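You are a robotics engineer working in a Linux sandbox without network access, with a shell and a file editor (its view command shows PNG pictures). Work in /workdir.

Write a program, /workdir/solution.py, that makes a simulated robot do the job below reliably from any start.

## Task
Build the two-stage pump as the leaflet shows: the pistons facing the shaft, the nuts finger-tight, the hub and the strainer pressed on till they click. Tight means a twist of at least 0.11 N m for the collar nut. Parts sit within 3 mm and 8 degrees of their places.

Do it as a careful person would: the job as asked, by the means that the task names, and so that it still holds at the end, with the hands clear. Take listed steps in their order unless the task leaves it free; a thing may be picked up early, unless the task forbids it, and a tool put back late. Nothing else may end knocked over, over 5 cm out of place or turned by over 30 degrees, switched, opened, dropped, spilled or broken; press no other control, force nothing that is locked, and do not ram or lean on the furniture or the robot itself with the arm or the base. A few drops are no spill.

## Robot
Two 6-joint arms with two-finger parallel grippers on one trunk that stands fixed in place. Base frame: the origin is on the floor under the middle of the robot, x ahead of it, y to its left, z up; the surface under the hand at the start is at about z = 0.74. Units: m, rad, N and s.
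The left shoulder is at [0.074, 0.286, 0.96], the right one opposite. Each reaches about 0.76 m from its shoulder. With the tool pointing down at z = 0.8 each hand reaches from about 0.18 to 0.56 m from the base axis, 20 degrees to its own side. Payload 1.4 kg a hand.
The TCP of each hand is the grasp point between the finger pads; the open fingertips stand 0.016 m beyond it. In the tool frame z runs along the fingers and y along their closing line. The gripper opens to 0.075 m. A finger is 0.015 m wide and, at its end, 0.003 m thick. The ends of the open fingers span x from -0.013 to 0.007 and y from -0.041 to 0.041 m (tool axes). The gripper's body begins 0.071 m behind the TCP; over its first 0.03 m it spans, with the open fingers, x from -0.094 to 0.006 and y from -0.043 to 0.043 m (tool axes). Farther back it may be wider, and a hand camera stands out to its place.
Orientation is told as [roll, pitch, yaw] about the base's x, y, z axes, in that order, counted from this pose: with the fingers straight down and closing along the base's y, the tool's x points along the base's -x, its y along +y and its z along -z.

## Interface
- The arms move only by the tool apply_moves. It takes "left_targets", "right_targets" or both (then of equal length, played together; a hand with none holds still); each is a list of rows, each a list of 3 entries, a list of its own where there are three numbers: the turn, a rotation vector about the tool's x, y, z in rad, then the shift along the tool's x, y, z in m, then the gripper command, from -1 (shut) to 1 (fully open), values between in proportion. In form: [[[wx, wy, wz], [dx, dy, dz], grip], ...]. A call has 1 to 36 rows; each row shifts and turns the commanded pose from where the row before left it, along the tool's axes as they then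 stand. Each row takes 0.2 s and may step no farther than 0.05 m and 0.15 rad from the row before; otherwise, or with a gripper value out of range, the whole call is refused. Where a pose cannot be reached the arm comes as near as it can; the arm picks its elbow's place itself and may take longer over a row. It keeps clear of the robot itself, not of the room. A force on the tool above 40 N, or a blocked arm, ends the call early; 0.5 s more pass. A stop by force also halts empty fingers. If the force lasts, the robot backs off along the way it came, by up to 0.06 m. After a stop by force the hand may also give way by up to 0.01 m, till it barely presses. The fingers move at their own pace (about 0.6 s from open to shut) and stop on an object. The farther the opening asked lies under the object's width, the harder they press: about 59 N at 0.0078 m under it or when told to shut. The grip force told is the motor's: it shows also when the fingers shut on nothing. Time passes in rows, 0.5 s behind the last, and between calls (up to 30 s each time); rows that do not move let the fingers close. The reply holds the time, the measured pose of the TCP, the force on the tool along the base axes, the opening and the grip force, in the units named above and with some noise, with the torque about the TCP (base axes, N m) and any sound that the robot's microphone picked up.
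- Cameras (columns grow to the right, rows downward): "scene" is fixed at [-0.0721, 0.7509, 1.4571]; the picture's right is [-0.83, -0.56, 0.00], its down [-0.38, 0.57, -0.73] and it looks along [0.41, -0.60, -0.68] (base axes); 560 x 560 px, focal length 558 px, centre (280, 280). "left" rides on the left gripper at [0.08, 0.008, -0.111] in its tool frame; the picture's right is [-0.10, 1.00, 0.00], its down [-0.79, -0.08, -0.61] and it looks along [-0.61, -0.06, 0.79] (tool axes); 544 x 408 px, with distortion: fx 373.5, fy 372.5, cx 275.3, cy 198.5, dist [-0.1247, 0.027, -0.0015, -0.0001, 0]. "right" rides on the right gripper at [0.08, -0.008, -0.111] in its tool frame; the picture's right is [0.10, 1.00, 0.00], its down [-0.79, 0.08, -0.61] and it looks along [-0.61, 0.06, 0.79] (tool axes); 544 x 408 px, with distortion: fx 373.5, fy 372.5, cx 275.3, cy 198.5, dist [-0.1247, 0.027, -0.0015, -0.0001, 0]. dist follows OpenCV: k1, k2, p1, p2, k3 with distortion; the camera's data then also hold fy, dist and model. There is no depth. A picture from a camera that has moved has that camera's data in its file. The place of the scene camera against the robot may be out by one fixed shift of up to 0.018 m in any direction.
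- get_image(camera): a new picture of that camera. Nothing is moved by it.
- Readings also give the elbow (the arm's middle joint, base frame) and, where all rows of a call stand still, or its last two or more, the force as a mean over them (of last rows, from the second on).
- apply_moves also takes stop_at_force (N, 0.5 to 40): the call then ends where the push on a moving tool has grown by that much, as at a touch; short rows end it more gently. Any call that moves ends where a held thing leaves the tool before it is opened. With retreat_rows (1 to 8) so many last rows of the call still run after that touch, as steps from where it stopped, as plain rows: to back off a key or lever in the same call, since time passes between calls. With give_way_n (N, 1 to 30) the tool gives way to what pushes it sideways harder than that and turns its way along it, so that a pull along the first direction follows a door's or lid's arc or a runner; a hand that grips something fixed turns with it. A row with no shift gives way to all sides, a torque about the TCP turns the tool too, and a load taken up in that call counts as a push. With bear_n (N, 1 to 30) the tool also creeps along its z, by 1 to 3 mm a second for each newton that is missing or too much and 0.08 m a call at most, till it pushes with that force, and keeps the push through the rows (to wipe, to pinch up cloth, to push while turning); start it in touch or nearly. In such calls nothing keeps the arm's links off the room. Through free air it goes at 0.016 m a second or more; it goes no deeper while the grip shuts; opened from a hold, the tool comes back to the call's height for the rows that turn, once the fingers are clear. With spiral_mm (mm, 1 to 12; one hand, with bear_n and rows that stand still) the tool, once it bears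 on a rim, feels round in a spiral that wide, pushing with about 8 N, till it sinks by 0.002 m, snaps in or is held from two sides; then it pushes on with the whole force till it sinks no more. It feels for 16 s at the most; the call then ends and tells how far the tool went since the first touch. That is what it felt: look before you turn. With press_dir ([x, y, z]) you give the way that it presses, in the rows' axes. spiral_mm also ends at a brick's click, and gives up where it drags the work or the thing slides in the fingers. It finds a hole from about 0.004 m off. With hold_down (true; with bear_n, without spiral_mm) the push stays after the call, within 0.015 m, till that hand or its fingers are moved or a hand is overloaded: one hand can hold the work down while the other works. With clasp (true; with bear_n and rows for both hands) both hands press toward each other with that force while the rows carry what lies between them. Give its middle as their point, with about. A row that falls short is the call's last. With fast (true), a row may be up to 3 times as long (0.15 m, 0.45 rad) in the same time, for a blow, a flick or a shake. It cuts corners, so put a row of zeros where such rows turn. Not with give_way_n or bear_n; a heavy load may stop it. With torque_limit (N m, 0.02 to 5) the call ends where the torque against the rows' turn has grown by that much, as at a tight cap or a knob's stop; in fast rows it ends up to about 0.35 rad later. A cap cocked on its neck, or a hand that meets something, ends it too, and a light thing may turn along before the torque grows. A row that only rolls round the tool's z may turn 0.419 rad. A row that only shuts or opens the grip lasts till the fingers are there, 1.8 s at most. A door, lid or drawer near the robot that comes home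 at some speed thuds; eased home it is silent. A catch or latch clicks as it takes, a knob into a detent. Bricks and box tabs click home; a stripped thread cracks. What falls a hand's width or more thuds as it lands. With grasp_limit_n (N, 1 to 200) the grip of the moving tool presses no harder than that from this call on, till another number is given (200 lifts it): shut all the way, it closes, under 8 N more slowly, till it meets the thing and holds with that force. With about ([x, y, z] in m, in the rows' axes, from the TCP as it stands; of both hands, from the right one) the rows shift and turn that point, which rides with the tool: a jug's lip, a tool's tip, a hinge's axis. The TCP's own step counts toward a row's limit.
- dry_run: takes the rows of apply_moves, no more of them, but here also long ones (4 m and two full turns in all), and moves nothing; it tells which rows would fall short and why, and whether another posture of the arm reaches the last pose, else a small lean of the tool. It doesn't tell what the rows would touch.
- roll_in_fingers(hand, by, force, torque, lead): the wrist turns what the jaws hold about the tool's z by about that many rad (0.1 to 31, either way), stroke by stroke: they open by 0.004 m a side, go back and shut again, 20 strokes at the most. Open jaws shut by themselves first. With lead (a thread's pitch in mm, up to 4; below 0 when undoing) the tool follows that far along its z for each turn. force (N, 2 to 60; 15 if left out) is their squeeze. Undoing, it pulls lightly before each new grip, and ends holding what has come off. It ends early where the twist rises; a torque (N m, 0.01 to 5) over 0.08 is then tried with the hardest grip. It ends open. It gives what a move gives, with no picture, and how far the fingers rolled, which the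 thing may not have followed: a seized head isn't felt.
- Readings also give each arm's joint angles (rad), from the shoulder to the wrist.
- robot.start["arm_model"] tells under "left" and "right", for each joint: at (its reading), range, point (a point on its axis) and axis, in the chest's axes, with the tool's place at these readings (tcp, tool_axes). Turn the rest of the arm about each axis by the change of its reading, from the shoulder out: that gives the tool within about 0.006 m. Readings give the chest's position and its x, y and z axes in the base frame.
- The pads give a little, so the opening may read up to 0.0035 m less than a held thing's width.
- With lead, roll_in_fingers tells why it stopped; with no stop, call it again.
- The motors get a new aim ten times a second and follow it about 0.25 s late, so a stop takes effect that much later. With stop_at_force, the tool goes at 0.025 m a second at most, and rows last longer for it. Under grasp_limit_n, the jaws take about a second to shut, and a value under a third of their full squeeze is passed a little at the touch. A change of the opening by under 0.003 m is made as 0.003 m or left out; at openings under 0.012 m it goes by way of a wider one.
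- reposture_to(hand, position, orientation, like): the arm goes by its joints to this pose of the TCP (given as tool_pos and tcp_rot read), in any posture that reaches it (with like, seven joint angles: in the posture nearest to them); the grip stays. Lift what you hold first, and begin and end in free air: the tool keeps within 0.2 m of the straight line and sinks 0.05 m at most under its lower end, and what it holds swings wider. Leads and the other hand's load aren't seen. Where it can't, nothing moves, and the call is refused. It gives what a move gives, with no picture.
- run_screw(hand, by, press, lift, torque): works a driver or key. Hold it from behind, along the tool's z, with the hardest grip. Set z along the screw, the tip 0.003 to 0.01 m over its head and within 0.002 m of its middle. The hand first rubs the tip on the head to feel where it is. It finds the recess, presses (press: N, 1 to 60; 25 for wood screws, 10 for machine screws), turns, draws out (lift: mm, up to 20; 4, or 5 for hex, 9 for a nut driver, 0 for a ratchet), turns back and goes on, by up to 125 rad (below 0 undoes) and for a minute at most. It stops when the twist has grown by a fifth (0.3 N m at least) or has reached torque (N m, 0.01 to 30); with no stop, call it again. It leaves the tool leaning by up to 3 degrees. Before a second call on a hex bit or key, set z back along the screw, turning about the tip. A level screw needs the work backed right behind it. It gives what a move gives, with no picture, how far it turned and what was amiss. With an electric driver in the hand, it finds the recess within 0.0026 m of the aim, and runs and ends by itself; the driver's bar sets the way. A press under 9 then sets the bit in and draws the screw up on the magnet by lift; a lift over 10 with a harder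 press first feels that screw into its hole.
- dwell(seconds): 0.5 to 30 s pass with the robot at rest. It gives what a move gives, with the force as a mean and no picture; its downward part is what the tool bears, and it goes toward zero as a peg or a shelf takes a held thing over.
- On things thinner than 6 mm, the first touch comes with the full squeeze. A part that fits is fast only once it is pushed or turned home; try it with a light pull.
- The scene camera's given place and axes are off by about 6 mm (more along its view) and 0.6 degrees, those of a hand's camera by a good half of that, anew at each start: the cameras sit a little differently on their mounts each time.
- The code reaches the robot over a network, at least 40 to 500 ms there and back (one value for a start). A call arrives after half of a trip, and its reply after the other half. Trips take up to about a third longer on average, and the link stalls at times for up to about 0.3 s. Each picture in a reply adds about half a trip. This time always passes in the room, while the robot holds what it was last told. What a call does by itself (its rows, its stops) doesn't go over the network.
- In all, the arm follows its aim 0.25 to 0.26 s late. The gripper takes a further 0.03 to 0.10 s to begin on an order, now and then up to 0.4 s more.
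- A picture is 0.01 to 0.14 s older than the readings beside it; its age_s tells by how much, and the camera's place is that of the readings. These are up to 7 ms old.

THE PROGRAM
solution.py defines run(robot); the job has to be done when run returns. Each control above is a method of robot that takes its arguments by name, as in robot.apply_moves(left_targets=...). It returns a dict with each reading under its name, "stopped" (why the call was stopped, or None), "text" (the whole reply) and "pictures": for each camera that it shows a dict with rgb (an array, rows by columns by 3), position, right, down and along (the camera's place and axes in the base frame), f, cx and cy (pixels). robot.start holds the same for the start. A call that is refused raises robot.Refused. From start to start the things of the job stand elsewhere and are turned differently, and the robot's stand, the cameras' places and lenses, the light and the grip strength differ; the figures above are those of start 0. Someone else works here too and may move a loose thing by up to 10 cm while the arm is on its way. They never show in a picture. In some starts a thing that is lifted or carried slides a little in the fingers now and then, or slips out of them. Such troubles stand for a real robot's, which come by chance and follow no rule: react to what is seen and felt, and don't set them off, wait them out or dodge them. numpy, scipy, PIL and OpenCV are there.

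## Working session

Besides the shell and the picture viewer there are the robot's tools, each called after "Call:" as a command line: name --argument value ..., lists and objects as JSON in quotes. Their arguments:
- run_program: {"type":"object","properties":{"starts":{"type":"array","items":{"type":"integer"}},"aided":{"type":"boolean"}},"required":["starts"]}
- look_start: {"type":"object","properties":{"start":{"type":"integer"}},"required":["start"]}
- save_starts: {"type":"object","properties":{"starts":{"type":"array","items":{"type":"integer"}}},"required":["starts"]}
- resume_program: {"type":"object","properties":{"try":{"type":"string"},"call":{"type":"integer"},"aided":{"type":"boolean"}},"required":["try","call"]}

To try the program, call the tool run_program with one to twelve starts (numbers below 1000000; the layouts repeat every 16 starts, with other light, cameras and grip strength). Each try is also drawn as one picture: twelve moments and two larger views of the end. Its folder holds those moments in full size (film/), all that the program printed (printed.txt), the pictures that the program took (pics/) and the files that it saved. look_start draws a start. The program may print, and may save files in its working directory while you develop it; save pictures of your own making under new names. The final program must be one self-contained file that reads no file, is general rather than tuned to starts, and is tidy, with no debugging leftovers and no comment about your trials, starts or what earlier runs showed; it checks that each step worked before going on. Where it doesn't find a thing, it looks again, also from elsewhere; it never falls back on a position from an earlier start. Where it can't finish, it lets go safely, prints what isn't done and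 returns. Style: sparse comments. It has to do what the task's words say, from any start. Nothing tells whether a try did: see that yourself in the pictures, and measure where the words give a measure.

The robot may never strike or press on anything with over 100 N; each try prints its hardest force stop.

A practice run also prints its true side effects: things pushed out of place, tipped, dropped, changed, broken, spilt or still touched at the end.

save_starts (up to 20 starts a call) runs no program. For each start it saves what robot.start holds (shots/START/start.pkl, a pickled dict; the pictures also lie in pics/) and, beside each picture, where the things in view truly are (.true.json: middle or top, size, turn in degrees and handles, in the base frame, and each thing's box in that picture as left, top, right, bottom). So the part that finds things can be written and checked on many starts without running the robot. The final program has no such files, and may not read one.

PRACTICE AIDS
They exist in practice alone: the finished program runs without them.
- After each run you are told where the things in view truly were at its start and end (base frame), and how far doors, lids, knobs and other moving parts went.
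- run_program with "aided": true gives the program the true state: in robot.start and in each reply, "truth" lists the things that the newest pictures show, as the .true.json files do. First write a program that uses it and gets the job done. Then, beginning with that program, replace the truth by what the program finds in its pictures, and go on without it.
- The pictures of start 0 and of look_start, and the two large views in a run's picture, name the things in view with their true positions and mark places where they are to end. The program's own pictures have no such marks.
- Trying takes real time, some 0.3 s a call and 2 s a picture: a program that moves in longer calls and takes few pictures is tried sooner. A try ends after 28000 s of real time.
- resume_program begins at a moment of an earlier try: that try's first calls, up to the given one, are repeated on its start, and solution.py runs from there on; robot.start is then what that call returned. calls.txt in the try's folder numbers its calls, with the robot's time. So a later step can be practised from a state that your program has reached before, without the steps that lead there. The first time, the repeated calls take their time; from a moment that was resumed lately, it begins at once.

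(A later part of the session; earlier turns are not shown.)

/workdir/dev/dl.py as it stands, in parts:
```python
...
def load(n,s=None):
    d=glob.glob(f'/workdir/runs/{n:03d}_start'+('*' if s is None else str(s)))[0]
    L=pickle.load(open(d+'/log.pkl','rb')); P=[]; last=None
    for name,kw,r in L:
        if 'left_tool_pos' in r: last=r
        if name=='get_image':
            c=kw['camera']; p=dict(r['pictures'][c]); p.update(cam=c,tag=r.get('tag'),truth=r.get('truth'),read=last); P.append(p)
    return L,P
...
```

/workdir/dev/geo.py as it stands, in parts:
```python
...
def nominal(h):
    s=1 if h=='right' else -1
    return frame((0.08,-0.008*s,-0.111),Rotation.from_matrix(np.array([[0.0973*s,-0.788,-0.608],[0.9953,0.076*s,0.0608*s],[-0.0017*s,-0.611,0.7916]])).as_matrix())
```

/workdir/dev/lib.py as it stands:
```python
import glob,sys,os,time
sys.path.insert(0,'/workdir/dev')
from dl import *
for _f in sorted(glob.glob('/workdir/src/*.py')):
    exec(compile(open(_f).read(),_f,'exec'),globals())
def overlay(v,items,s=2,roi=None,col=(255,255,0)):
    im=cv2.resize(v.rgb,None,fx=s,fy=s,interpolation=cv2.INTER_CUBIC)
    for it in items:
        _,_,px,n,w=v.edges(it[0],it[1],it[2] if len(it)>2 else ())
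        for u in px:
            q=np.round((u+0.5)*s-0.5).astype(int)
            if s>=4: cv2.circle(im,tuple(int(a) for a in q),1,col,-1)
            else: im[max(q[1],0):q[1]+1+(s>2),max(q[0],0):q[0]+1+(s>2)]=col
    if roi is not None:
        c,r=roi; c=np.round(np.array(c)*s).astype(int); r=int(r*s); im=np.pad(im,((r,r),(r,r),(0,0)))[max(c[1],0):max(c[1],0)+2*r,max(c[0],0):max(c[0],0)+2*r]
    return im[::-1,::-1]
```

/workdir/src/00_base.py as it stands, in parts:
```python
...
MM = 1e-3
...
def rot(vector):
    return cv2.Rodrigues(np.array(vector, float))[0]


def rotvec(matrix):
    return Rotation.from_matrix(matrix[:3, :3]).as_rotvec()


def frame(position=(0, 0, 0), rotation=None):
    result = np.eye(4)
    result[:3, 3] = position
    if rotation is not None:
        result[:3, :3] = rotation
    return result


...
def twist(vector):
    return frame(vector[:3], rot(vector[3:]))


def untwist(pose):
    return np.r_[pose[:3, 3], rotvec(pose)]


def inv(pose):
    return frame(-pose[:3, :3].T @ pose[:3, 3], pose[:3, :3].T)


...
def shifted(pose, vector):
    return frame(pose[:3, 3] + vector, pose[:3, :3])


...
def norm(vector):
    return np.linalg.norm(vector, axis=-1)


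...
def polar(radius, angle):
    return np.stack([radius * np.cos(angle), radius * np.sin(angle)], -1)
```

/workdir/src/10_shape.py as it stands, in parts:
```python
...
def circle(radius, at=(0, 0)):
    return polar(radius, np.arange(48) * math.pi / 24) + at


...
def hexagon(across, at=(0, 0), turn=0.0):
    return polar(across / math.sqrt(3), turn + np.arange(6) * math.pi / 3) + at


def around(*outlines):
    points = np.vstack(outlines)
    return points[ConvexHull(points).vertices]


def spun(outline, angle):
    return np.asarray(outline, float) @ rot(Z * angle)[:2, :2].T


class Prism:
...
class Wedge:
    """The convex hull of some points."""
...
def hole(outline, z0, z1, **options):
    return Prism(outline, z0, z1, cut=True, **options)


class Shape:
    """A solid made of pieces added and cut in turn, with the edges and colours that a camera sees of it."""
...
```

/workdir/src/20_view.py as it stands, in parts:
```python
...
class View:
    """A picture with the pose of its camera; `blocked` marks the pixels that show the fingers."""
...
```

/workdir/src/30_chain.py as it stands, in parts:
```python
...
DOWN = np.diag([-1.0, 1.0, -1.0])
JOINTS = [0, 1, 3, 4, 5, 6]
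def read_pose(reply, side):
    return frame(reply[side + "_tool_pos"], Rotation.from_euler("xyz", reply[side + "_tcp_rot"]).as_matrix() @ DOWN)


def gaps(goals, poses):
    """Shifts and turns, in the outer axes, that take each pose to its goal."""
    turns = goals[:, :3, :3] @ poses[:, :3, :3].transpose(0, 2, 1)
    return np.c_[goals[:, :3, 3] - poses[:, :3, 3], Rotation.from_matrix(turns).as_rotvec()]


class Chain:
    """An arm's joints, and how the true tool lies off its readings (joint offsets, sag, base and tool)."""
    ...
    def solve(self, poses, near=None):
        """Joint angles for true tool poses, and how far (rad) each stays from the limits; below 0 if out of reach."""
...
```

View /workdir/tmp/a.png

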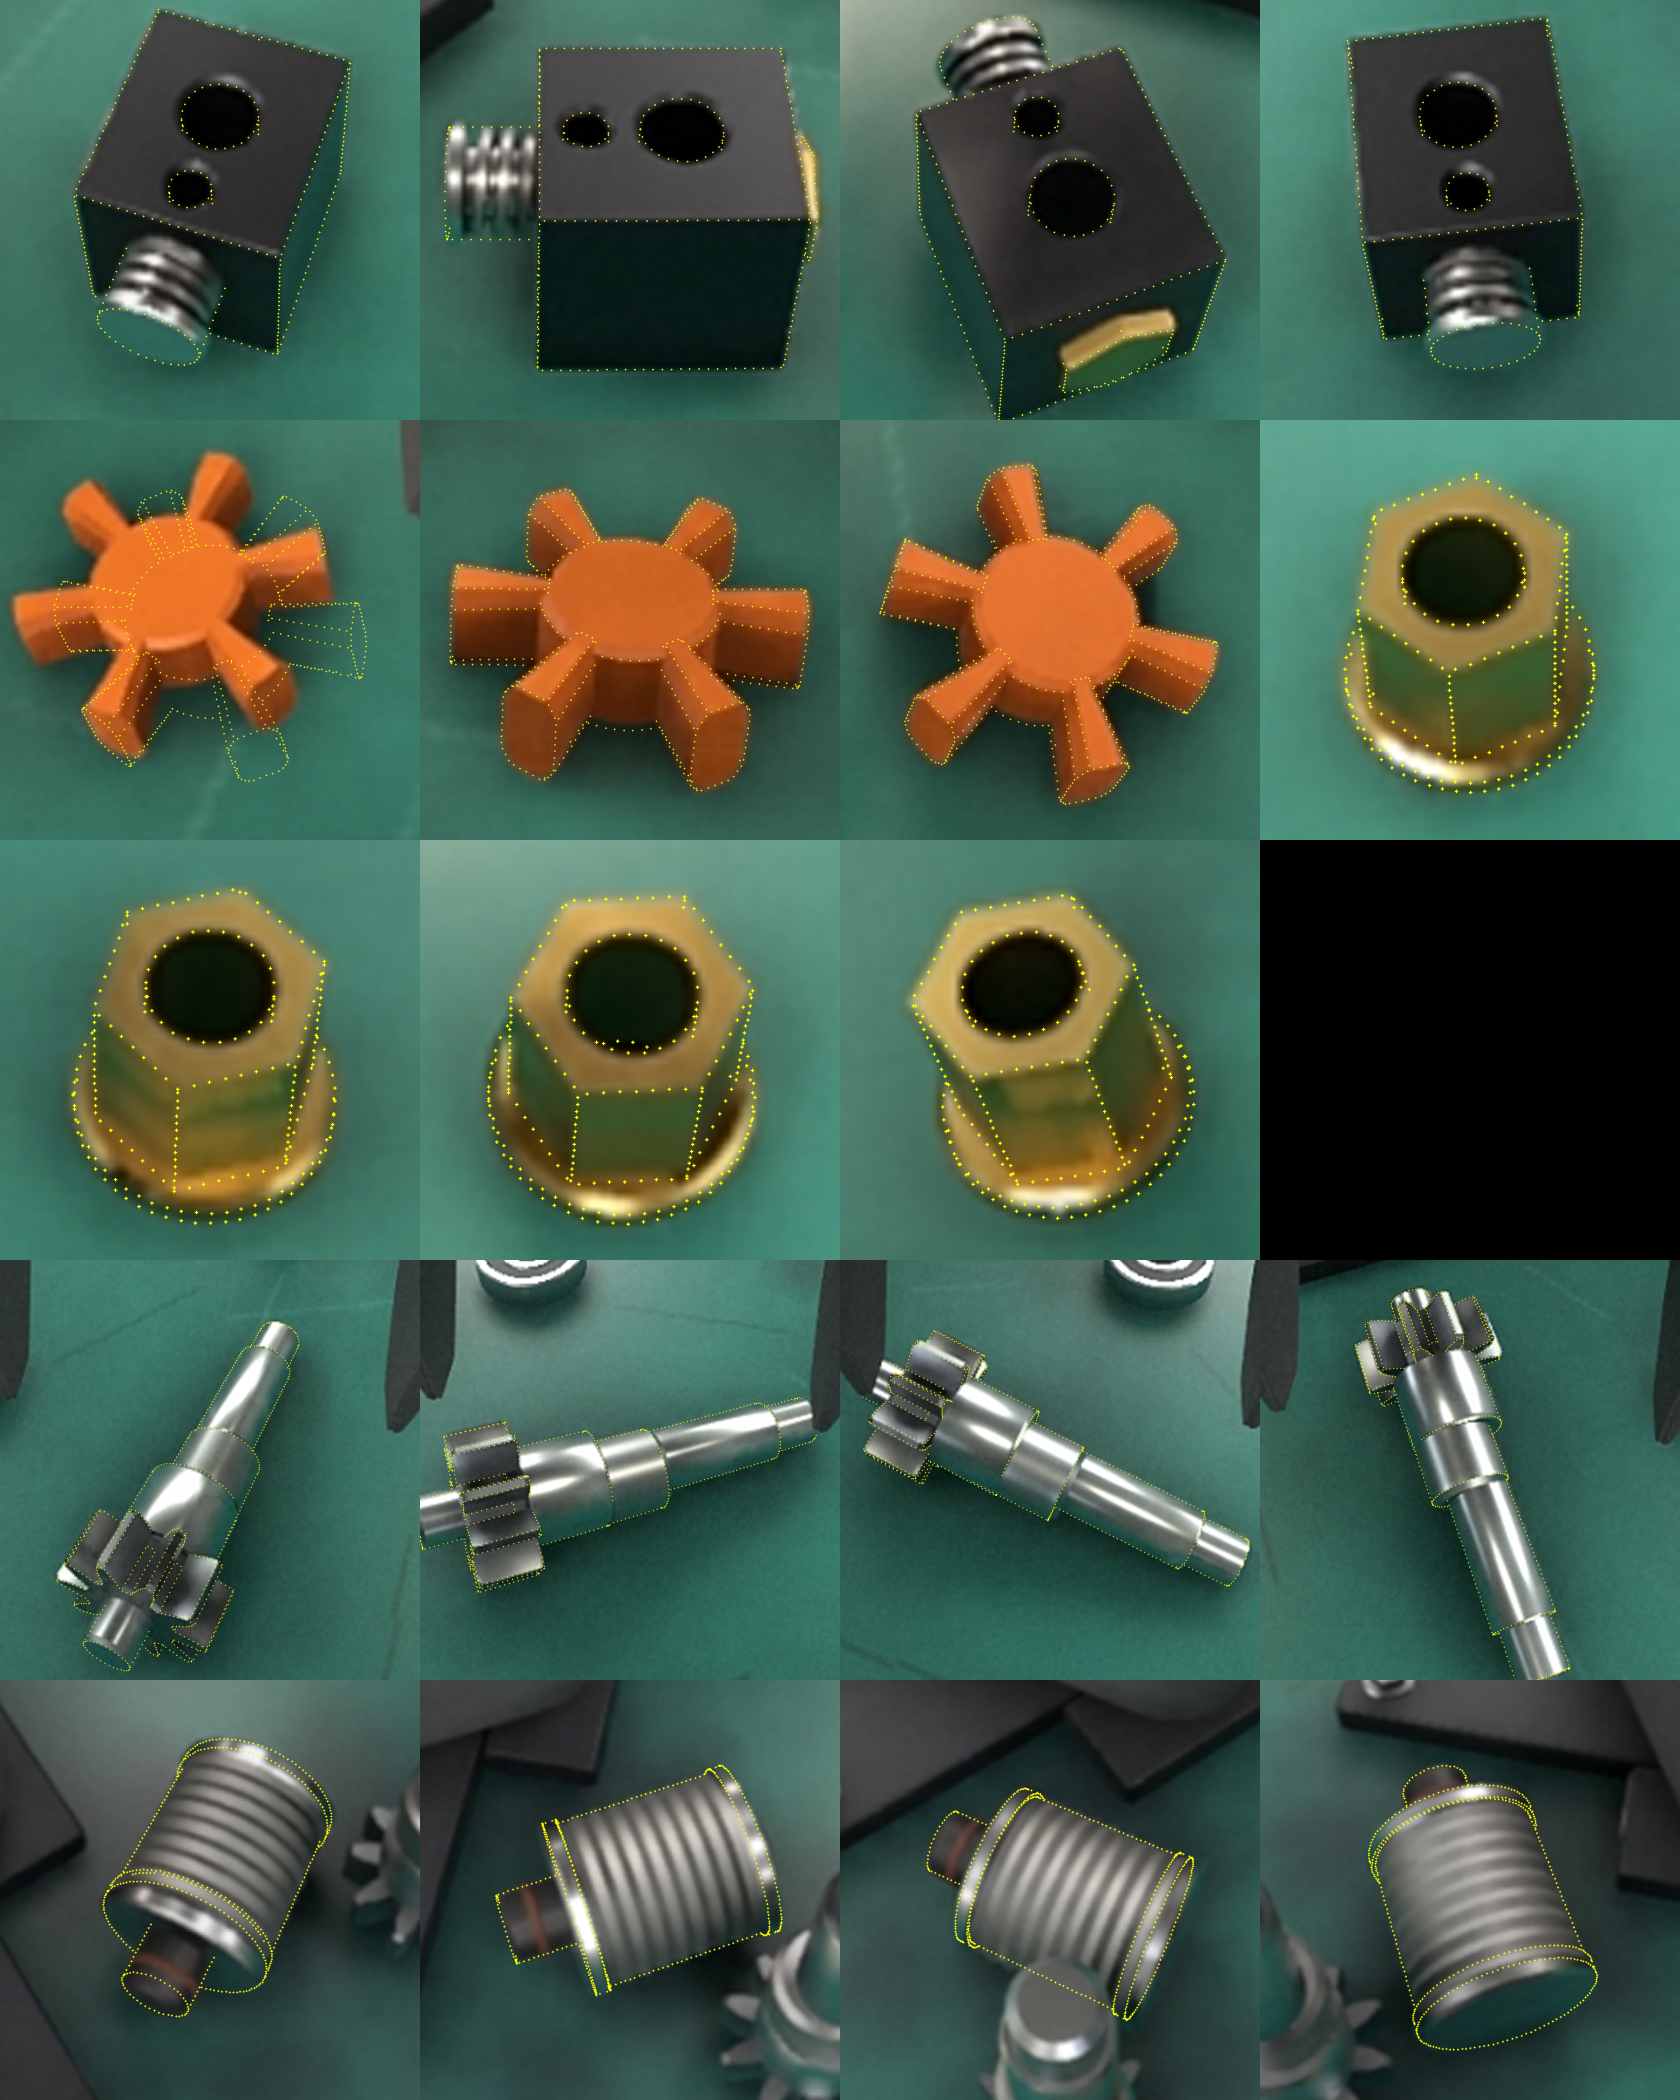

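```bash
cd /workdir; cat > src/25_parts.py <<'E'
# ---------------------------------------------------------------- the parts and the hand (mm)

STUDS = [90 * DEG, 210 * DEG, 330 * DEG]
STUD_RING = 47


def rod(radius, z0, z1, chamfer, colour=None, **options):
    return [Prism(circle(radius), z0, z1 - chamfer, **options),
            Prism(circle(radius - chamfer), z1 - chamfer - 0.1, z1, colour, rims=(0, 1), sides=0)]


def gear():
    flank = [(10.5, 2.3), (15, 1.7), (17.6, 0.8)]
    tooth = [(radius, -width) for radius, width in flank] + flank[::-1]
    teeth = np.vstack([spun(tooth, k * math.pi / 5) for k in range(10)])
    return [Prism(circle(5.9), 0, 11, rims=(0.5, 0)), Prism(teeth, 9.7, 23.4, "steel", rims=(0.5, 1), sides=0.4)]


def ridge(angle, radii, levels):
    """A radial jaw or leg; each level is its height and its half widths at the two radii."""
    points = [(radius, side * width, z) for z, *widths in levels for radius, width in zip(radii, widths)
              for side in (1, -1)]
    return Wedge(np.array(points) @ rot(Z * angle).T)


def housing():
    pieces = [Prism(box(-85, 85, -100, 100), 0, 10, "dark", rims=(0.4, 1)),
              Prism(box(-112, -80, -29.5, 29.5), 0, 10, "dark", rims=(0.4, 1)),
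              Prism(around(circle(62), circle(19.2, (-87.6, 0))), 9, 45.8, "steel", rims=(0, 1)),
              hole(circle(7.2, (-88, 0)), 20, 45.8, rims=(0, 1))]
    for centre in ((0, 0), (0, -30)):
        pieces += [hole(circle(18.3, centre), 31.7, 45.8, rims=(0.5, 1)), hole(circle(6.4, centre), 15, 31.7, rims=(0, 1))]
    pieces += [Prism(circle(3.5, polar(STUD_RING, angle)), 30, 95.2) for angle in STUDS]
    for side in (1, -1):
        pieces += [Prism(circle(6.5, (74.1 * side, y)), 9, 12.6, rims=(0, 0.5), sides=0) for y in (89.1, -89.1)]
        pieces.append(Prism(box(-12.3, 12.3, *sorted([50 * side, 84 * side])), 9, 26.5, rims=(0, 1)))
    return pieces


def shaft():
    return gear() + [Prism(circle(11.3), 20, 41.6), Prism(circle(9.6, (1.5, 0)), 35, 55.3),
                     Prism(circle(7.45), 50, 87.6)] + rod(6, 80, 100, 1.5, "steel")


def port_plate():
    pieces = [Prism(circle(58), 0, 7, "steel", rims=(0.5, 1)), Prism(circle(18.4), 7, 17.6, "brass"),
              hole(circle(11.8), 0, 17.6, rims=(0.5, 1)), hole(circle(6.45, (0, -30)), 0, 7, rims=(0.5, 1))]
    for angle in STUDS:
        pieces += [hole(circle(4.45, polar(STUD_RING, angle)), 0, 7, rims=(0.5, 1)),
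                   Prism(circle(1.7, polar(37, angle)), 7, 12.5, rims=(0.3, 0.3), sides=0.3)]
    return pieces


def bearing(outer, seal, race, bore, height, colour):
    return [Prism(circle(outer), 0, height, rims=(0.5, 1)),
            Prism(circle(seal), height - 1, height, colour, rims=(0, 1), sides=0),
            Prism(circle(race), height - 1, height, rims=(0, 1), sides=0), hole(circle(bore), 0, height, rims=(0.3, 1))]


def piston():
    across = rot(Y * math.pi / 2)
    return [Prism(box(-15, 12, -12, 12), 0, 25.7, "dark"),
            Prism(circle(6), -24.7, -14.5, pose=frame((0, 0, 17), across), rims=(1, 0.3)),
            Prism(hexagon(12), 11.5, 14.4, pose=frame((0, 0, 14.4), across), rims=(0.6, 1)),
            hole(circle(4.4), 0, 25.7), hole(circle(2.4, (-10, 0)), 0, 25.7)]


def carrier():
    ends = [polar(STUD_RING, angle) for angle in STUDS]
    return [Prism(around(*[circle(12.6, end) for end in ends]), 0, 7.4, "red", rims=(0.7, 1)),
            Prism(circle(21.4), 7.4, 19, "red", rims=(0.5, 1)), hole(circle(17.85), 7.5, 19, rims=(0.4, 1)),
            hole(circle(10.5), 0, 7.5, rims=(1, 0.5))] + [hole(circle(4.45, end), 0, 7.4) for end in ends]


def nut():
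    return [Prism(circle(9), 0, 1.6, "brass"), Prism(hexagon(13.2, turn=30 * DEG), 1.6, 16, "brass", rims=(0.3, 1), sides=0.6),
            hole(circle(4.1), 0, 16)]


def hub():
    jaws = [ridge(k * 120 * DEG, (11, 19.7), [(12.5, 3.5, 6), (22.5, 3.5, 6), (25, 1.9, 3.4)]) for k in range(3)]
    return [Prism(circle(20), 0, 13, "steel", rims=(0.6, 1)), hole(circle(6.2), 0, 13)] + jaws


def spider():
    levels = [(0, 1, 2.1), (1.8, 1.9, 3.3), (9.2, 1.9, 3.3), (11, 1, 2.1)]
    return [Prism(circle(10.3), 0, 10.3, "orange", rims=(0.5, 1))] + [
        ridge((30 + k * 60) * DEG, (9.3, 20), levels) for k in range(6)]


def strainer():
    return [Prism(circle(7), 0, 15), Prism(circle(18), 13.2, 16.1), Prism(circle(17.1), 16, 50),
            Prism(circle(18), 49.3, 52, "steel")]


def finger(side):
    """A finger, with y counted from its inner face."""
    def level(z, front, back, inner, outer, outer_back):
        return [(front, side * inner, z), (front, side * outer, z), (back, side * inner, z), (back, side * outer_back, z)]

    knee = level(-11.9, 6.1, -29, 0.8, 7.65, 3.8)
    return [Wedge(level(14.5, 6.2, -5.6, 0, 2.9, 2.9) + knee), Wedge(knee + level(-50, 7.4, -62.9, 4.05, 22, 7))]
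E
cat > dev/t12.py <<'E'
from geo import *
for s in range(16):
    d=pickle.load(open(f'../shots/{s}/start.pkl','rb'))
    print(s,[np.round(untwist(inv(nominal(h))@inv(read_pose(d,h))@View(d['pictures'][h]).told)*1e3,1) for h in('left','right')], d['pictures']['left']['f'])
print({k:v for k,v in d['pictures']['left'].items() if k!='rgb'})
for b in (housing,shaft,port_plate,carrier,piston,nut,hub,spider,strainer):
    t=time.time(); S=Shape(b(),*((2.5,1.0) if b is housing else (1.2,.5))); print(b.__name__,len(S.points),len(S.spots),round(time.time()-t,2))
E
cd dev; python t12.py; cat ../runs/003_start14/printed.txt | head -60 | cut -c1-200
```

```text
0 [array([ 0.7, -0.5, -0.3, -0.1,  0.2,  1.5]), array([ 0.6, -1.1,  0.1, -0.1, -1. , -0.9])] 373.5
1 [array([ 0.3, -0.4, -0.7, -2.1, -1.1,  1.3]), array([ 0.2, -0.8,  0. ,  0.2, -3.1, -3.3])] 373.5
2 [array([ 0.1, -0.6, -0.7, -1.3,  1.2,  3.5]), array([ 0.4, -1.1, -0.3, -2.2, -0.7, -0.2])] 373.5
3 [array([-0.2, -0.6, -0.3, -1.8, -0.1,  1.9]), array([-0.3, -0.7,  1.3, -1.9, -2.1, -0.5])] 373.5
4 [array([ 0. , -0.3, -0.3, -1.5,  2.9,  1.2]), array([ 0.7, -0.7, -0.3, -2.4, -0.5, -1.1])] 373.5
5 [array([-0.4, -0.5,  0.6, -1.2,  0.2,  1.3]), array([-0.7, -0.7, -0. , -1.7, -0. , -2.3])] 373.5
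6 [array([-0.4, -0.2, -0.4,  0.4,  0.7,  0.9]), array([-0.6, -0.7,  0.2,  0.2, -0.9, -0.7])] 373.5
7 [array([ 0.2, -0.2,  0.2, -1.1,  3.1,  0.9]), array([ 0.3,  0. ,  0.3, -2.2,  0.4, -3.3])] 373.5
8 [array([ 0.1, -0.3, -0.2,  0.6,  2.8,  0.2]), array([ 0.4, -0.9, -0.1,  0.7,  0.1, -2.7])] 373.5
9 [array([-0.3, -0.7, -0.4, -2. , -0.1,  2.6]), array([ 0.4, -1.2, -0.2, -2.2, -2.4, -0.3])] 373.5
10 [array([-0.4, -0.3, -0.4,  0.8,  0.8,  1.3]), array([-0.1, -1.1,  0. ,  0.6, -2.2, -0.1])] 373.5
11 [array([-0.5, -0.8, -0.5, -0.6,  0.9,  1.1]), array([-0.2, -1. , -0.2, -2. , -1.8, -1.6])] 373.5
12 [array([ 0.2, -0. ,  0.1, -1.9,  2.1,  1.4]), array([ 0.7, -0.7,  0.3, -1.7,  0.1, -2.3])] 373.5
13 [array([ 0.3, -0.6, -0.5, -1.7, -1.8,  1.2]), array([ 0.5, -1. , -0.2, -0.8, -3.9, -0.8])] 373.5
14 [array([-0.4, -1.1, -0.3, -0.9,  2.5,  1.7]), array([ 0.2, -0.8,  0. , -0.8, -1.6, -0.4])] 373.5
15 [array([-0.4, -0.2,  0. , -1.5,  0.4,  1.5]), array([-0.5, -0.5,  0.1, -1.9, -1.7, -1.6])] 373.5
{'position': array([0.227 , 0.3079, 1.1081]), 'right': array([ 0.1012,  0.9949, -0.0074]), 'down': array([ 0.7867, -0.0755,  0.6128]), 'along': array([ 0.609 , -0.0679, -0.7902]), 'f': 373.5, 'cx': 275.3, 'cy': 198.5, 'fy': 372.5, 'dist': array([-0.1247,  0.027 , -0.0015, -0.0001,  0.    ]), 'model': 'radial', 'age_s': 0.121}
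housing 6212 4072 0.24
shaft 4566 138 0.06
port_plate 4052 5050 0.14
carrier 3512 2930 0.1
piston 2809 224 0.03
nut 956 63 0.01
hub 1503 475 0.04
spider 944 142 0.04
strainer 2517 257 0.04
/workdir/runs/003_start14 ['.link', 'solution.py', 'printed.txt', 'pics'] 3.13.15 (main, Aug  5 2026, 12:25:43) [GCC 15.3.0] ['Refused', 'start']
go left [0.45 0.15 1.  ] [0, -0.3, 0] -> [0.4496, 0.149, 0.9999] [-0.002, -0.304, -0.009] 3.1 None [] 1.1822693347930908
time_s: 3.1
left_tool_pos: [0.4496, 0.149, 0.9999]
left_tcp_rot: [-0.002, -0.304, -0.009]
left_wrist_force: [-1.5, 0.9, -1.0]
left_wrist_torque: [-0.03, -0.01, -0.03]
left_opening: 0.075
left_grip_force: 0.1
left_joint angles: [0.375, 0.48, 0.0, 1.136, 1.239, 1.677, 0.351]
left_elbow: [0.192, 0.2481, 1.1941]
right_tool_pos: [0.2733, -0.1916, 1.0299]
right_tcp_rot: [0.004, 0.002, 0.004]
right_wrist_force: [-0.3, 0.3, -0.4]
right_wrist_torque: [0.0, 0.0, 0.02]
right_opening: 0.075
right_grip_force: 0.0
right_joint angles: [0.396, 0.044, 0.0, 1.583, 1.515, 1.567, 0.394]
right_elbow: [0.0889, -0.288, 1.2241]
left joints allow a turn about the tool's z of: [2.443, -1.745]
chest position: [-0.0, 0.0, 0.9602]
chest axes: [[1.0, 0.0, 0.0], [0.0, 1.0, 0.0], [0.0, 0.0, 1.0]]
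dict_keys(['stopped', 'text', 'time_s', 'left_tool_pos', 'left_tcp_rot', 'left_wrist_force', 'left_wrist_torque', 'left_opening', 'left_grip_force', 'left_joint angles', 'left_elbow', 'right_tool_pos'
pic ['stopped', 'text', 'taken', 'truth', 'pictures'] 1.0633697509765625
taken
go left [0.58 0.18 1.  ] [0, -0.35, 0] -> [0.5526, 0.1643, 1.0063] [-0.031, -0.431, 0.021] 5.0 None [] 0.7267200946807861
pic ['stopped', 'text', 'taken', 'truth', 'pictures'] 0.8251862525939941
go left [0.58 0.08 1.  ] [0, -0.35, 0] -> [0.5537, 0.161, 1.0032] [-0.03, -0.431, 0.017] 6.5 None [] 0.4493839740753174
pic ['stopped', 'text', 'taken', 'truth', 'pictures'] 0.7779300212860107
go left [ 0.58 -0.02  1.  ] [0, -0.35, 0] -> [0.5488, 0.153, 0.9971] [-0.026, -0.409, 0.01] 7.8 None [] 0.43946170806884766
pic ['stopped', 'text', 'taken', 'truth', 'pictures'] 0.6209967136383057
go left [ 0.58 -0.02  0.9 ] [0, -0.35, 0] -> [0.5453, 0.138, 0.9892] [-0.026, -0.396, 0.009] 9.2 None [] 0.4528031349182129
pic ['stopped', 'text', 'taken', 'truth', 'pictures'] 0.6168639659881592
go left [0.58 0.08 0.9 ] [0, -0.35, 0] -> [0.5486, 0.122, 0.9572] [-0.013, -0.363, 0.005] 10.7 None [] 0.506439208984375
pic ['stopped', 'text', 'taken', 'truth', 'pictures'] 0.7242105007171631
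go left [0.58 0.18 0.9 ] [0, -0.35, 0] -> [0.5684, 0.1877, 0.892] [0.026, -0.298, 0.0] 12.5 None [] 0.5687973499298096
pic ['stopped', 'text', 'taken', 'truth', 'pictures'] 0.5857656002044678
{'stopped': None, 'text': "left hand would fall short: row 1 (row 1: the arm can't take that pose from this posture; short by 0.289 m and 0.0 rad; no clear posture reaches the last pose from here)", '
time_s: 14.4
left_tool_pos: [0.5674, 0.1881, 0.8909]
left_tcp_rot: [0.028, -0.293, 0.0]
left_wrist_force: [5.6, -0.7, 0.3]
left_mean force: [5.09, -1.42, 0.66]
left_wrist_torque: [-0.01, 0.04, 0.02]
left_opening: 0.075
left_grip_force: 0.1
left_joint angles: [0.229, 1.018, 0.0, 0.654, 1.189, 1.663, 0.22]
left_elbow: [0.2979, 0.245, 1.0989]
right_tool_pos: [0.2733, -0.1916, 1.0299]
right_tcp_rot: [0.004, 0.002, 0.004]
right_wrist_force: [0.4, 0.3, 0.1]
right_mean force: [-0.22, 0.04, -0.04]
right_wrist_torque: [0.0, -0.01, -0.02]
right_opening: 0.075
right_grip_force: 0.1
right_joint angles: [0.398, 0.044, 0.0, 1.583, 1.515, 1.567, 0.394]
right_elbow: [0.0889, -0.288, 1.2241]
chest position: [-0.0, 0.0, 0.9602]
chest axes: [[1.0, 0.0, 0.0], [0.0, 1.0, 0.0], [0.0, 0.0, 1.0]]
```

```bash
cd /workdir/dev; cat > t12.py <<'E'
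from geo import *
L,P=load(7)
for h in('left','right'):
    T=np.array([inv(read_pose(p['read'],h))@View(p).told for p in P if p['cam']==h])
    m=np.array([untwist(t) for t in T]); print(h,np.median(m,0).round(5).tolist(),(m.std(0)*1e3).round(2))
E
python t12.py
cat > e5.py <<'E'
import pickle
np.set_printoptions(precision=4,suppress=True,linewidth=200)
def run(robot):
    h='left'; c=Chain(robot.start,h); log=[]; S={'r':robot.start}; S['cmd']=read_pose(robot.start,h)
    def play(poses,g=-1,**kw):
        rows=[]
        for p in poses:
            rows.append([rotvec(inv(S['cmd'])@p).tolist(),(inv(S['cmd'])@p)[:3,3].tolist(),g]); S['cmd']=p
        for k in range(0,len(rows),36): S['r']=robot.apply_moves(**{h+'_targets':rows[k:k+36]},**kw)
        return S['r']
    def line(p,step=.03):
        a=S['cmd']; d=untwist(inv(a)@p); n=int(max(norm(d[:3])/step,norm(d[3:])/.12))+1
        return [a@twist(d*(i+1)/n) for i in range(n)]
    def q_of(T): return c.solve(T,np.array(S['r'][h+'_joint angles'])[JOINTS])[0][0]
    for T in (frame((.42,.12,.90),rot(-Y*.1)@rot(-Z*.4)@DOWN),):
        play(line(T)); q0=q_of(T)
        for name,mask in (('all',np.ones(6)),):
            for d in [2,4,6,8,10,12,14,16,14,12,10,8,6,4,2,0,-2,-4,-6,-8,-10,-12,-14,-16,-20,-24,-20,-16,-12,-8,-4,0,4,8,12,16]:
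                r=play([c.nominal((q0+mask*d*1e-3)[None])[0][0]])
                print(d,np.round((q_of(read_pose(r,h))-q0)*1e3,1),r[h+'_wrist_force'])
        for amp in (8,14,20):
          for sgn in (1,-1):
            play([c.nominal((q0+sgn*.03)[None])[0][0]])
            r=play([c.nominal((q0-sgn*amp*1e-3*(-1)**k*(1-k/8))[None])[0][0] for k in range(9)])
            print('dither',amp,sgn,np.round((q_of(read_pose(r,h))-q0)*1e3,1),r[h+'_wrist_force'])
    def say(tag,r):
        print(tag,r['time_s'],np.array(r[h+'_tool_pos']),'cmd',S['cmd'][:3,3],r[h+'_tcp_rot'],r[h+'_wrist_force'],r['stopped'],[l for l in r['text'].split('\n') if not l.startswith(('time','left_','right_','chest','left joints'))])
    T=frame((.3975-.04,.0988+.025,.86),rot(-Y*.0)@rot(-Z*.4)@DOWN); play(line(T)); 
    for f in (3,8):
        r=play(line(shifted(T,-Z*.075),.004),stop_at_force=f); say('stop%d'%f,r)
        for k in range(2): say('still',play([S['cmd']]))
        for k in range(3): say('down2',play([shifted(S['cmd'],-Z*.002)]))
        for k in range(5): say('up3',play([shifted(S['cmd'],Z*.003)]))
        S['cmd']=read_pose(S['r'],h); say('back',play(line(T)))
    play(line(shifted(T,-Z*.045)))
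    for f in (5,20):
        say('bear%d'%f,play([S['cmd']]*10,bear_n=f)); say('still',play([S['cmd']]))
        for k in range(3): say('up3',play([shifted(S['cmd'],Z*.003)]))
    S['cmd']=read_pose(S['r'],h); say('back',play(line(T)))
    r=play(line(shifted(T,-Z*.045)));say('spiral',play([S['cmd']]*3,bear_n=8,spiral_mm=3)); say('still',play([S['cmd']]))
    S['cmd']=read_pose(S['r'],h); say('back',play(line(shifted(T,Z*.05))))
E
cd ..; cat src/00_base.py src/30_chain.py dev/e5.py > solution.py
```

```text
left [0.08066, 0.00777, -0.11097, -0.49574, -0.5469, 1.60212] [0.39 0.39 0.31 1.77 1.4  0.77]
right [0.08073, -0.00758, -0.11051, -0.53301, -0.48323, 1.41626] [0.31 0.42 0.15 1.35 1.28 0.9 ]
```

Call:
run_program --starts '[14]'

```text
start 14: the program crashed; ended at 55 s after 47 calls; force stops 0; side effects: none; picture: runs/009_start14/film.png
truly, at the start (base frame, m): drive shaft middle [0.227, 0.158, 0.79], turned 148.0 degrees; idler gear middle [0.548, 0.054, 0.761], turned 108.0 degrees; port plate middle [0.286, 0.496, 0.749], turned 122.0 degrees; eccentric bearing middle [0.397, -0.045, 0.747], turned 6.0 degrees; piston element middle [0.461, -0.041, 0.753], turned -49.0 degrees; piston element middle [0.32, -0.213, 0.753], turned -37.0 degrees; piston element middle [0.549, -0.282, 0.753], turned -162.0 degrees; bearing carrier middle [0.502, 0.439, 0.749], turned -40.0 degrees; shaft bearing middle [0.545, 0.093, 0.745], turned 174.0 degrees; bronze spacer middle [0.284, -0.121, 0.745], turned -106.0 degrees; drive spider middle [0.538, -0.023, 0.745], turned -85.0 degrees; collar nut middle [0.352, -0.262, 0.748], turned -139.0 degrees; collar nut middle [0.359, -0.11, 0.748], turned -127.0 degrees; collar nut middle [0.55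, -0.142, 0.748], turned 19.0 degrees; coupling hub middle [0.55, 0.253, 0.752], turned -149.0 degrees; suction strainer middle [0.218, 0.028, 0.766], turned -68.0 degrees
truly, at the end (base frame, m): drive shaft middle [0.227, 0.158, 0.79], turned 148.0 degrees; idler gear middle [0.548, 0.054, 0.761], turned 108.0 degrees; port plate middle [0.286, 0.496, 0.749], turned 122.0 degrees; eccentric bearing middle [0.397, -0.045, 0.747], turned 6.0 degrees; piston element middle [0.461, -0.041, 0.753], turned -49.0 degrees; piston element middle [0.32, -0.213, 0.753], turned -37.0 degrees; piston element middle [0.549, -0.282, 0.753], turned -162.0 degrees; bearing carrier middle [0.502, 0.439, 0.749], turned -40.0 degrees; shaft bearing middle [0.545, 0.093, 0.745], turned 174.0 degrees; bronze spacer middle [0.284, -0.121, 0.745], turned -106.0 degrees; drive spider middle [0.538, -0.023, 0.745], turned -85.0 degrees; collar nut middle [0.352, -0.262, 0.748], turned -139.0 degrees; collar nut middle [0.359, -0.11, 0.748], turned -127.0 degrees; collar nut middle [0.55, -0.142, 0.748], turned 19.0 degrees; coupling hub middle [0.55, 0.253, 0.752], turned -149.0 degrees; suction strainer middle [0.218, 0.028, 0.766], turned -68.0 degrees
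] [2.2, -1.2, -0.6]
8 [10.5 10.9  3.  11.6  9.1 14.5] [-1.4, 0.3, 0.4]
6 [ 6.4  5.9  9.3  5.1  7.4 12.4] [-1.5, 1.1, -1.2]
4 [ 5.9  8.5 -0.4  6.2  8.9 11.8] [1.9, -0.5, 0.4]
2 [ 3.1  5.9  2.7  2.4  6.1 11. ] [1.5, -0.8, 0.5]
0 [0.9 2.3 2.9 0.5 5.  4.7] [0.2, -0.3, -0.2]
-2 [-1.6  1.3 -2.6 -0.1  5.5  4.2] [2.1, -0.9, -0.3]
-4 [-3.3 -1.8 -2.4 -2.6  3.3 -1.5] [0.1, 0.2, -1.0]
-6 [-5.4 -4.5 -2.6 -6.7  3.8 -1.7] [0.6, 1.2, -1.6]
-8 [ -5.9  -5.3 -16.1  -3.7   0.5  -2.3] [1.0, -0.7, 0.7]
-10 [ -9.1  -3.6 -17.7  -3.9  -2.4  -1.5] [-2.1, 0.8, -0.4]
-12 [-11.9  -9.9  -9.6 -13.2  -7.5  -6.4] [2.2, -1.1, -0.3]
-14 [-12.9  -8.8 -21.8 -10.1  -6.8  -5.4] [-1.8, 0.5, -0.7]
-16 [-17.2  -9.3 -28.9  -7.2 -13.6 -13.7] [-1.1, 0.1, -0.1]
-20 [-19.6 -18.2 -21.8 -14.6 -16.4 -16.1] [0.9, -0.6, -0.3]
-24 [-24.7 -20.9 -28.9 -17.  -19.5 -21.2] [2.8, -2.1, 0.3]
-20 [-19.3 -23.6 -13.1 -19.9 -16.7 -18.9] [1.5, -1.1, 0.1]
-16 [-19.  -23.1  -4.2 -23.3 -17.  -18.5] [0.0, 0.4, -0.1]
-12 [-12.5 -17.3  -7.5 -17.4 -12.6 -12. ] [-2.8, 1.5, -1.2]
-8 [ -9.3 -15.6  -2.2 -13.6 -14.4 -12.7] [0.4, -0.3, 0.5]
-4 [-4.3 -9.  -5.  -4.7 -5.8 -9.6] [-2.6, 0.9, -0.4]
0 [-1.8 -2.6 -3.8  1.9 -6.2 -5. ] [-1.9, 1.5, -0.8]
4 [-0.5  1.9  1.6  4.3 -4.6  0.4] [-2.3, 1.4, -0.3]
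8 [8.2 8.5 3.5 7.7 6.7 2.2] [-1.3, -0.4, 0.2]
12 [11.3  8.6 11.8  7.6  6.5  8.3] [0.2, 0.1, 0.7]
16 [14.5 18.4  5.6 20.2 14.5 15.5] [0.1, 0.6, 0.0]
dither 8 1 [ 0.6  3.  -2.6  2.9  2.9  2.4] [-0.7, -0.4, -0.9]
dither 8 -1 [-1.2 -1.9 -2.2 -2.  -1.  -4.4] [1.7, -0.1, 0.7]
dither 14 1 [-0.4  5.1 -7.4  1.8  3.3  3.4] [-0.7, -0.1, -1.2]
dither 14 -1 [-0.3 -0.2 -0.1 -0.6  0.9 -1.5] [0.5, -0.1, 0.5]
Traceback (most recent call last):
  File "solution.py", line 214, in run
    r=play([c.nominal((q0-sgn*amp*1e-3*(-1)**k*(1-k/8))[None])[0][0] for k in range(9)])
  File "solution.py", line 199, in play
    for k in range(0,len(rows),36): S['r']=robot.apply_moves(**{h+'_targets':rows[k:k+36]},**kw)
                                           ~~~~~~~~~~~~~~~~~^^^^^^^^^^^^^^^^^^^^^^^^^^^^^^^^^^^^
Refused: row 1 steps farther than a row can; nothing moved
```

```bash
cd /workdir/dev; cat > t12.py <<'E'
from geo import *
L,P=load(7)
for h in('left','right'):
    c=Chain(L[0][2],h); ps=[p for p in P if p['cam']==h]
    A=np.array([read_pose(p['read'],h) for p in ps]); B=np.array([View(p).told@inv(nominal(h)) for p in ps]); F=c.nominal(np.array([p['read'][h+'_joint angles'] for p in ps])[:,JOINTS])[0]
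    for n,(a,b) in dict(read_told=(A,B),read_fk=(A,F),told_fk=(B,F)).items(): print(h,n,(gaps(a,b).std(0)*1e3).round(2))
# idle arm over time
for name,kw,r in L[3:60:4]:
    if 'right_tool_pos' in r: print(r['right_tool_pos'],r['right_tcp_rot'],r['right_joint angles'])
L,P=load(4)
for p in P[:12]: print(p['cam'],p['position'],p['along'],p['read'][p['cam']+'_tool_pos'],p['read'][p['cam']+'_tcp_rot'],p['read'][p['cam']+'_opening'])
E
python t12.py; head -12 ../runs/009_start14/printed.txt; tail -5 ../runs/009_start14/calls.txt | cut -c1-300
```

```text
left read_told [0.25 0.25 0.34 2.06 1.67 0.72]
left read_fk [0.31 0.29 0.3  0.84 1.04 0.92]
left told_fk [0.4  0.33 0.46 1.82 2.01 0.89]
right read_told [0.23 0.26 0.19 2.04 1.14 1.01]
right read_fk [0.28 0.29 0.35 1.16 0.75 0.79]
right told_fk [0.37 0.33 0.34 1.96 0.96 1.01]
[0.2783, -0.5001, 0.9493] [-0.004, 0.007, -0.004] [-0.649, 0.229, 0.0, 1.691, 1.223, 1.578, -0.646]
[0.2783, -0.5002, 0.9493] [-0.003, 0.005, -0.004] [-0.649, 0.229, 0.0, 1.691, 1.223, 1.578, -0.646]
[0.2784, -0.5001, 0.9493] [-0.003, 0.005, -0.004] [-0.649, 0.229, 0.0, 1.691, 1.223, 1.576, -0.646]
[0.2785, -0.5002, 0.9493] [-0.003, 0.005, -0.004] [-0.649, 0.229, 0.0, 1.691, 1.223, 1.576, -0.646]
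[0.2786, -0.5001, 0.9493] [-0.003, 0.005, -0.004] [-0.649, 0.229, 0.0, 1.691, 1.223, 1.576, -0.646]
right [ 0.3191 -0.4076  1.0105] [ 0.607   0.0562 -0.7927] [0.3999, -0.3998, 0.8997] [-0.002, 0.002, -0.005] 0.056
right [ 0.3192 -0.4076  1.0106] [ 0.6075  0.0555 -0.7923] [0.4, -0.4, 0.8998] [-0.002, 0.002, -0.005] 0.038
right [ 0.3193 -0.408   1.0107] [ 0.6077  0.0577 -0.7921] [0.4002, -0.4, 0.8999] [-0.002, 0.0, -0.002] 0.019
right [ 0.3194 -0.408   1.0108] [ 0.6083  0.0571 -0.7917] [0.4007, -0.4, 0.9002] [-0.002, 0.0, -0.003] 0.008
right [ 0.3197 -0.4078  1.0108] [ 0.609   0.0567 -0.7912] [0.4009, -0.4002, 0.9003] [-0.002, 0.0, -0.003] 0.0
right [ 0.3188 -0.4076  1.0106] [ 0.6078  0.0573 -0.792 ] [0.3999, -0.3999, 0.9002] [-0.002, 0.0, -0.003] 0.075
2 [  3.3 -12.9  22.4 -13.6  -1.7   0.1] [-0.2, 1.3, 0.2]
4 [ 4.6 -4.7 14.8 -4.9 -0.1  3.4] [1.6, 0.0, 0.9]
6 [ 5.5  0.7 16.2 -1.9 -2.   2.4] [0.5, -0.9, 1.3]
8 [ 6.5  0.9 21.3 -1.6  2.9  6.4] [0.6, -0.7, -0.2]
10 [10.1  1.4 25.7 -0.2  6.5  7. ] [3.1, -0.6, 0.5]
12 [10.9  1.1 28.6 -1.3 10.4  7.9] [0.8, 0.1, 1.4]
14 [12.   9.3 22.2  6.   9.  14. ] [-2.8, 1.9, 0.1]
16 [14.  11.7 22.4 12.6 10.3 15.1] [-1.9, 1.4, 0.1]
14 [14.3  9.2 25.4  7.1  9.7 15.3] [3.0, -0.6, 0.0]
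12 [13.5 11.1 16.4  9.1  9.1 14.6] [-2.1, 0.2, -0.4]
10 [11.1  9.3 14.2  7.2 10.7 15.1] [2.2, -1.2, -0.6]
8 [10.5 10.9  3.  11.6  9.1 14.5] [-1.4, 0.3, 0.4]
42 46.9 s apply_moves
43 49.5 s apply_moves
44 50.5 s apply_moves
45 53.0 s apply_moves
46 54.1 s apply_moves
```

```bash
cd /workdir; python - <<'E'
s=open('dev/e5.py').read()
a=s.index("    for T in (frame"); b=s.index("    def say")
s=s[:a]+'''    def err(tag):
        e=gaps(read_pose(S['r'],h)[None],S['cmd'][None])[0]*1e3; print(tag,S['r']['time_s'],np.round(e,1),S['r'][h+'_wrist_force'])
    T=frame((.42,.12,.90),rot(-Y*.1)@rot(-Z*.4)@DOWN)
    play(line(T)); err('arrive')
    for k in range(4): play([T]); err('still1')
    for k in range(2): play([T]*10); err('still10')
    for ax,n in ((X,'x'),(Y,'y'),(Z,'z')):
        for d in (.5,.5,1,2,-.5,-.5,-1,-2): play([shifted(S['cmd'],ax*d*MM)]); err(n+str(d))
    for k in range(6): play(line(shifted(S['cmd'],-Z*.005),.002)); err('down5')
'''+s[b:]
open('dev/e5.py','w').write(s)
E
cat src/00_base.py src/30_chain.py dev/e5.py > solution.py
```

```text
(no output)
```

Call:
run_program --starts '[14]' --aided true

```text
start 14: the program ran to its end; ended at 114 s after 78 calls; force stops 0; side effects: none; picture: runs/010_start14/film.png
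truly, at the start (base frame, m): drive shaft middle [0.227, 0.158, 0.79], turned 148.0 degrees; idler gear middle [0.548, 0.054, 0.761], turned 108.0 degrees; port plate middle [0.286, 0.496, 0.749], turned 122.0 degrees; eccentric bearing middle [0.397, -0.045, 0.747], turned 6.0 degrees; piston element middle [0.461, -0.041, 0.753], turned -49.0 degrees; piston element middle [0.32, -0.213, 0.753], turned -37.0 degrees; piston element middle [0.549, -0.282, 0.753], turned -162.0 degrees; bearing carrier middle [0.502, 0.439, 0.749], turned -40.0 degrees; shaft bearing middle [0.545, 0.093, 0.745], turned 174.0 degrees; bronze spacer middle [0.284, -0.121, 0.745], turned -106.0 degrees; drive spider middle [0.538, -0.023, 0.745], turned -85.0 degrees; collar nut middle [0.352, -0.262, 0.748], turned -139.0 degrees; collar nut middle [0.359, -0.11, 0.748], turned -127.0 degrees; collar nut middle [0.55, -0.142, 0.748], turned 19.0 degrees; coupling hub middle [0.55, 0.253, 0.752], turned -149.0 degrees; suction strainer middle [0.218, 0.028, 0.766], turned -68.0 degrees
truly, at the end (base frame, m): drive shaft middle [0.227, 0.158, 0.79], turned 148.0 degrees; idler gear middle [0.548, 0.054, 0.761], turned 108.0 degrees; port plate middle [0.286, 0.496, 0.749], turned 122.0 degrees; eccentric bearing middle [0.397, -0.045, 0.747], turned 6.0 degrees; piston element middle [0.461, -0.041, 0.753], turned -49.0 degrees; piston element middle [0.32, -0.213, 0.753], turned -37.0 degrees; piston element middle [0.549, -0.282, 0.753], turned -162.0 degrees; bearing carrier middle [0.502, 0.439, 0.749], turned -40.0 degrees; shaft bearing middle [0.545, 0.093, 0.745], turned 174.0 degrees; bronze spacer middle [0.284, -0.121, 0.745], turned -106.0 degrees; drive spider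 middle [0.538, -0.023, 0.745], turned -85.0 degrees; collar nut middle [0.352, -0.262, 0.748], turned -139.0 degrees; collar nut middle [0.359, -0.11, 0.748], turned -127.0 degrees; collar nut middle [0.55, -0.142, 0.748], turned 19.0 degrees; coupling hub middle [0.55, 0.253, 0.752], turned -149.0 degrees; suction strainer middle [0.218, 0.028, 0.766], turned -68.0 degrees
.2 [0.3577 0.1218 0.8009] cmd [0.3575 0.1238 0.783 ] [0.0, 0.0, -0.401] [0.8, -2.1, 4.8] None []
down2 69.2 [0.3577 0.1218 0.8004] cmd [0.3575 0.1238 0.781 ] [0.0, 0.0, -0.401] [1.8, -1.0, 10.6] None []
down2 70.1 [0.3582 0.1228 0.7996] cmd [0.3575 0.1238 0.779 ] [0.0, 0.0, -0.399] [2.2, -0.2, 11.6] None []
up3 71.1 [0.3576 0.1221 0.8005] cmd [0.3575 0.1238 0.782 ] [0.0, 0.0, -0.402] [-0.7, 0.8, 5.2] None []
up3 72.0 [0.3579 0.1224 0.8011] cmd [0.3575 0.1238 0.785 ] [0.0, 0.0, -0.402] [-0.9, -0.1, 1.4] None []
up3 73.0 [0.3577 0.1228 0.8018] cmd [0.3575 0.1238 0.788 ] [0.0, 0.002, -0.402] [-0.1, -0.3, -1.0] None []
up3 74.0 [0.3576 0.1224 0.804 ] cmd [0.3575 0.1238 0.791 ] [0.002, 0.002, -0.402] [0.5, -1.2, -0.7] None []
up3 75.0 [0.3574 0.1226 0.8077] cmd [0.3575 0.1238 0.794 ] [0.0, 0.002, -0.402] [0.2, -0.1, -1.1] None []
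back 76.1 [0.3586 0.1241 0.8579] cmd [0.3575 0.1238 0.86  ] [0.002, 0.004, -0.398] [-1.1, 0.2, 0.1] None []
bear5 80.0 [0.358  0.1238 0.8004] cmd [0.3575 0.1238 0.815 ] [0.0, 0.0, -0.398] [0.3, -0.5, 7.8] None []
still 81.0 [0.358  0.1238 0.8004] cmd [0.3575 0.1238 0.815 ] [0.0, 0.0, -0.398] [0.4, -0.3, 7.1] None []
up3 82.0 [0.358  0.1238 0.8014] cmd [0.3575 0.1238 0.818 ] [0.0, 0.0, -0.398] [-0.1, -1.5, 1.2] None []
up3 83.0 [0.3577 0.1241 0.8024] cmd [0.3575 0.1238 0.821 ] [0.0, 0.002, -0.398] [-0.4, 0.7, -0.3] None []
up3 83.9 [0.3585 0.124  0.8055] cmd [0.3575 0.1238 0.824 ] [0.0, 0.002, -0.398] [0.2, 0.1, -0.9] None []
bear20 86.7 [0.3587 0.1237 0.7985] cmd [0.3575 0.1238 0.824 ] [0.0, 0.002, -0.398] [0.4, -1.5, 21.5] None []
still 87.7 [0.3587 0.1237 0.7985] cmd [0.3575 0.1238 0.824 ] [0.0, 0.002, -0.398] [-0.1, -1.3, 21.0] None []
up3 88.6 [0.3588 0.1234 0.7994] cmd [0.3575 0.1238 0.827 ] [0.0, 0.0, -0.398] [1.1, -1.0, 16.9] None []
up3 89.6 [0.3591 0.1233 0.7999] cmd [0.3575 0.1238 0.83  ] [0.0, 0.002, -0.398] [-0.6, 0.5, 8.9] None []
up3 90.6 [0.3591 0.1231 0.8002] cmd [0.3575 0.1238 0.833 ] [0.0, 0.0, -0.398] [1.2, -0.4, 7.5] None []
back 91.7 [0.3568 0.1254 0.8529] cmd [0.3575 0.1238 0.86  ] [0.0, 0.003, -0.398] [0.0, -1.0, -0.7] None []
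spiral 111.0 [0.3567 0.1227 0.8001] cmd [0.3575 0.1238 0.815 ] [0.007, 0.003, -0.416] [2.8, -0.5, 10.0] None ['the left tool went since the first touch: [-0.0001, 0.0, 0.0]']
still 112.0 [0.3567 0.1227 0.8   ] cmd [0.3575 0.1238 0.815 ] [0.007, 0.003, -0.416] [2.8, -0.4, 9.7] None []
back 113.6 [0.3566 0.1227 0.905 ] cmd [0.3575 0.1238 0.91  ] [-0.007, 0.0, -0.394] [0.0, 0.5, -1.2] None []
```

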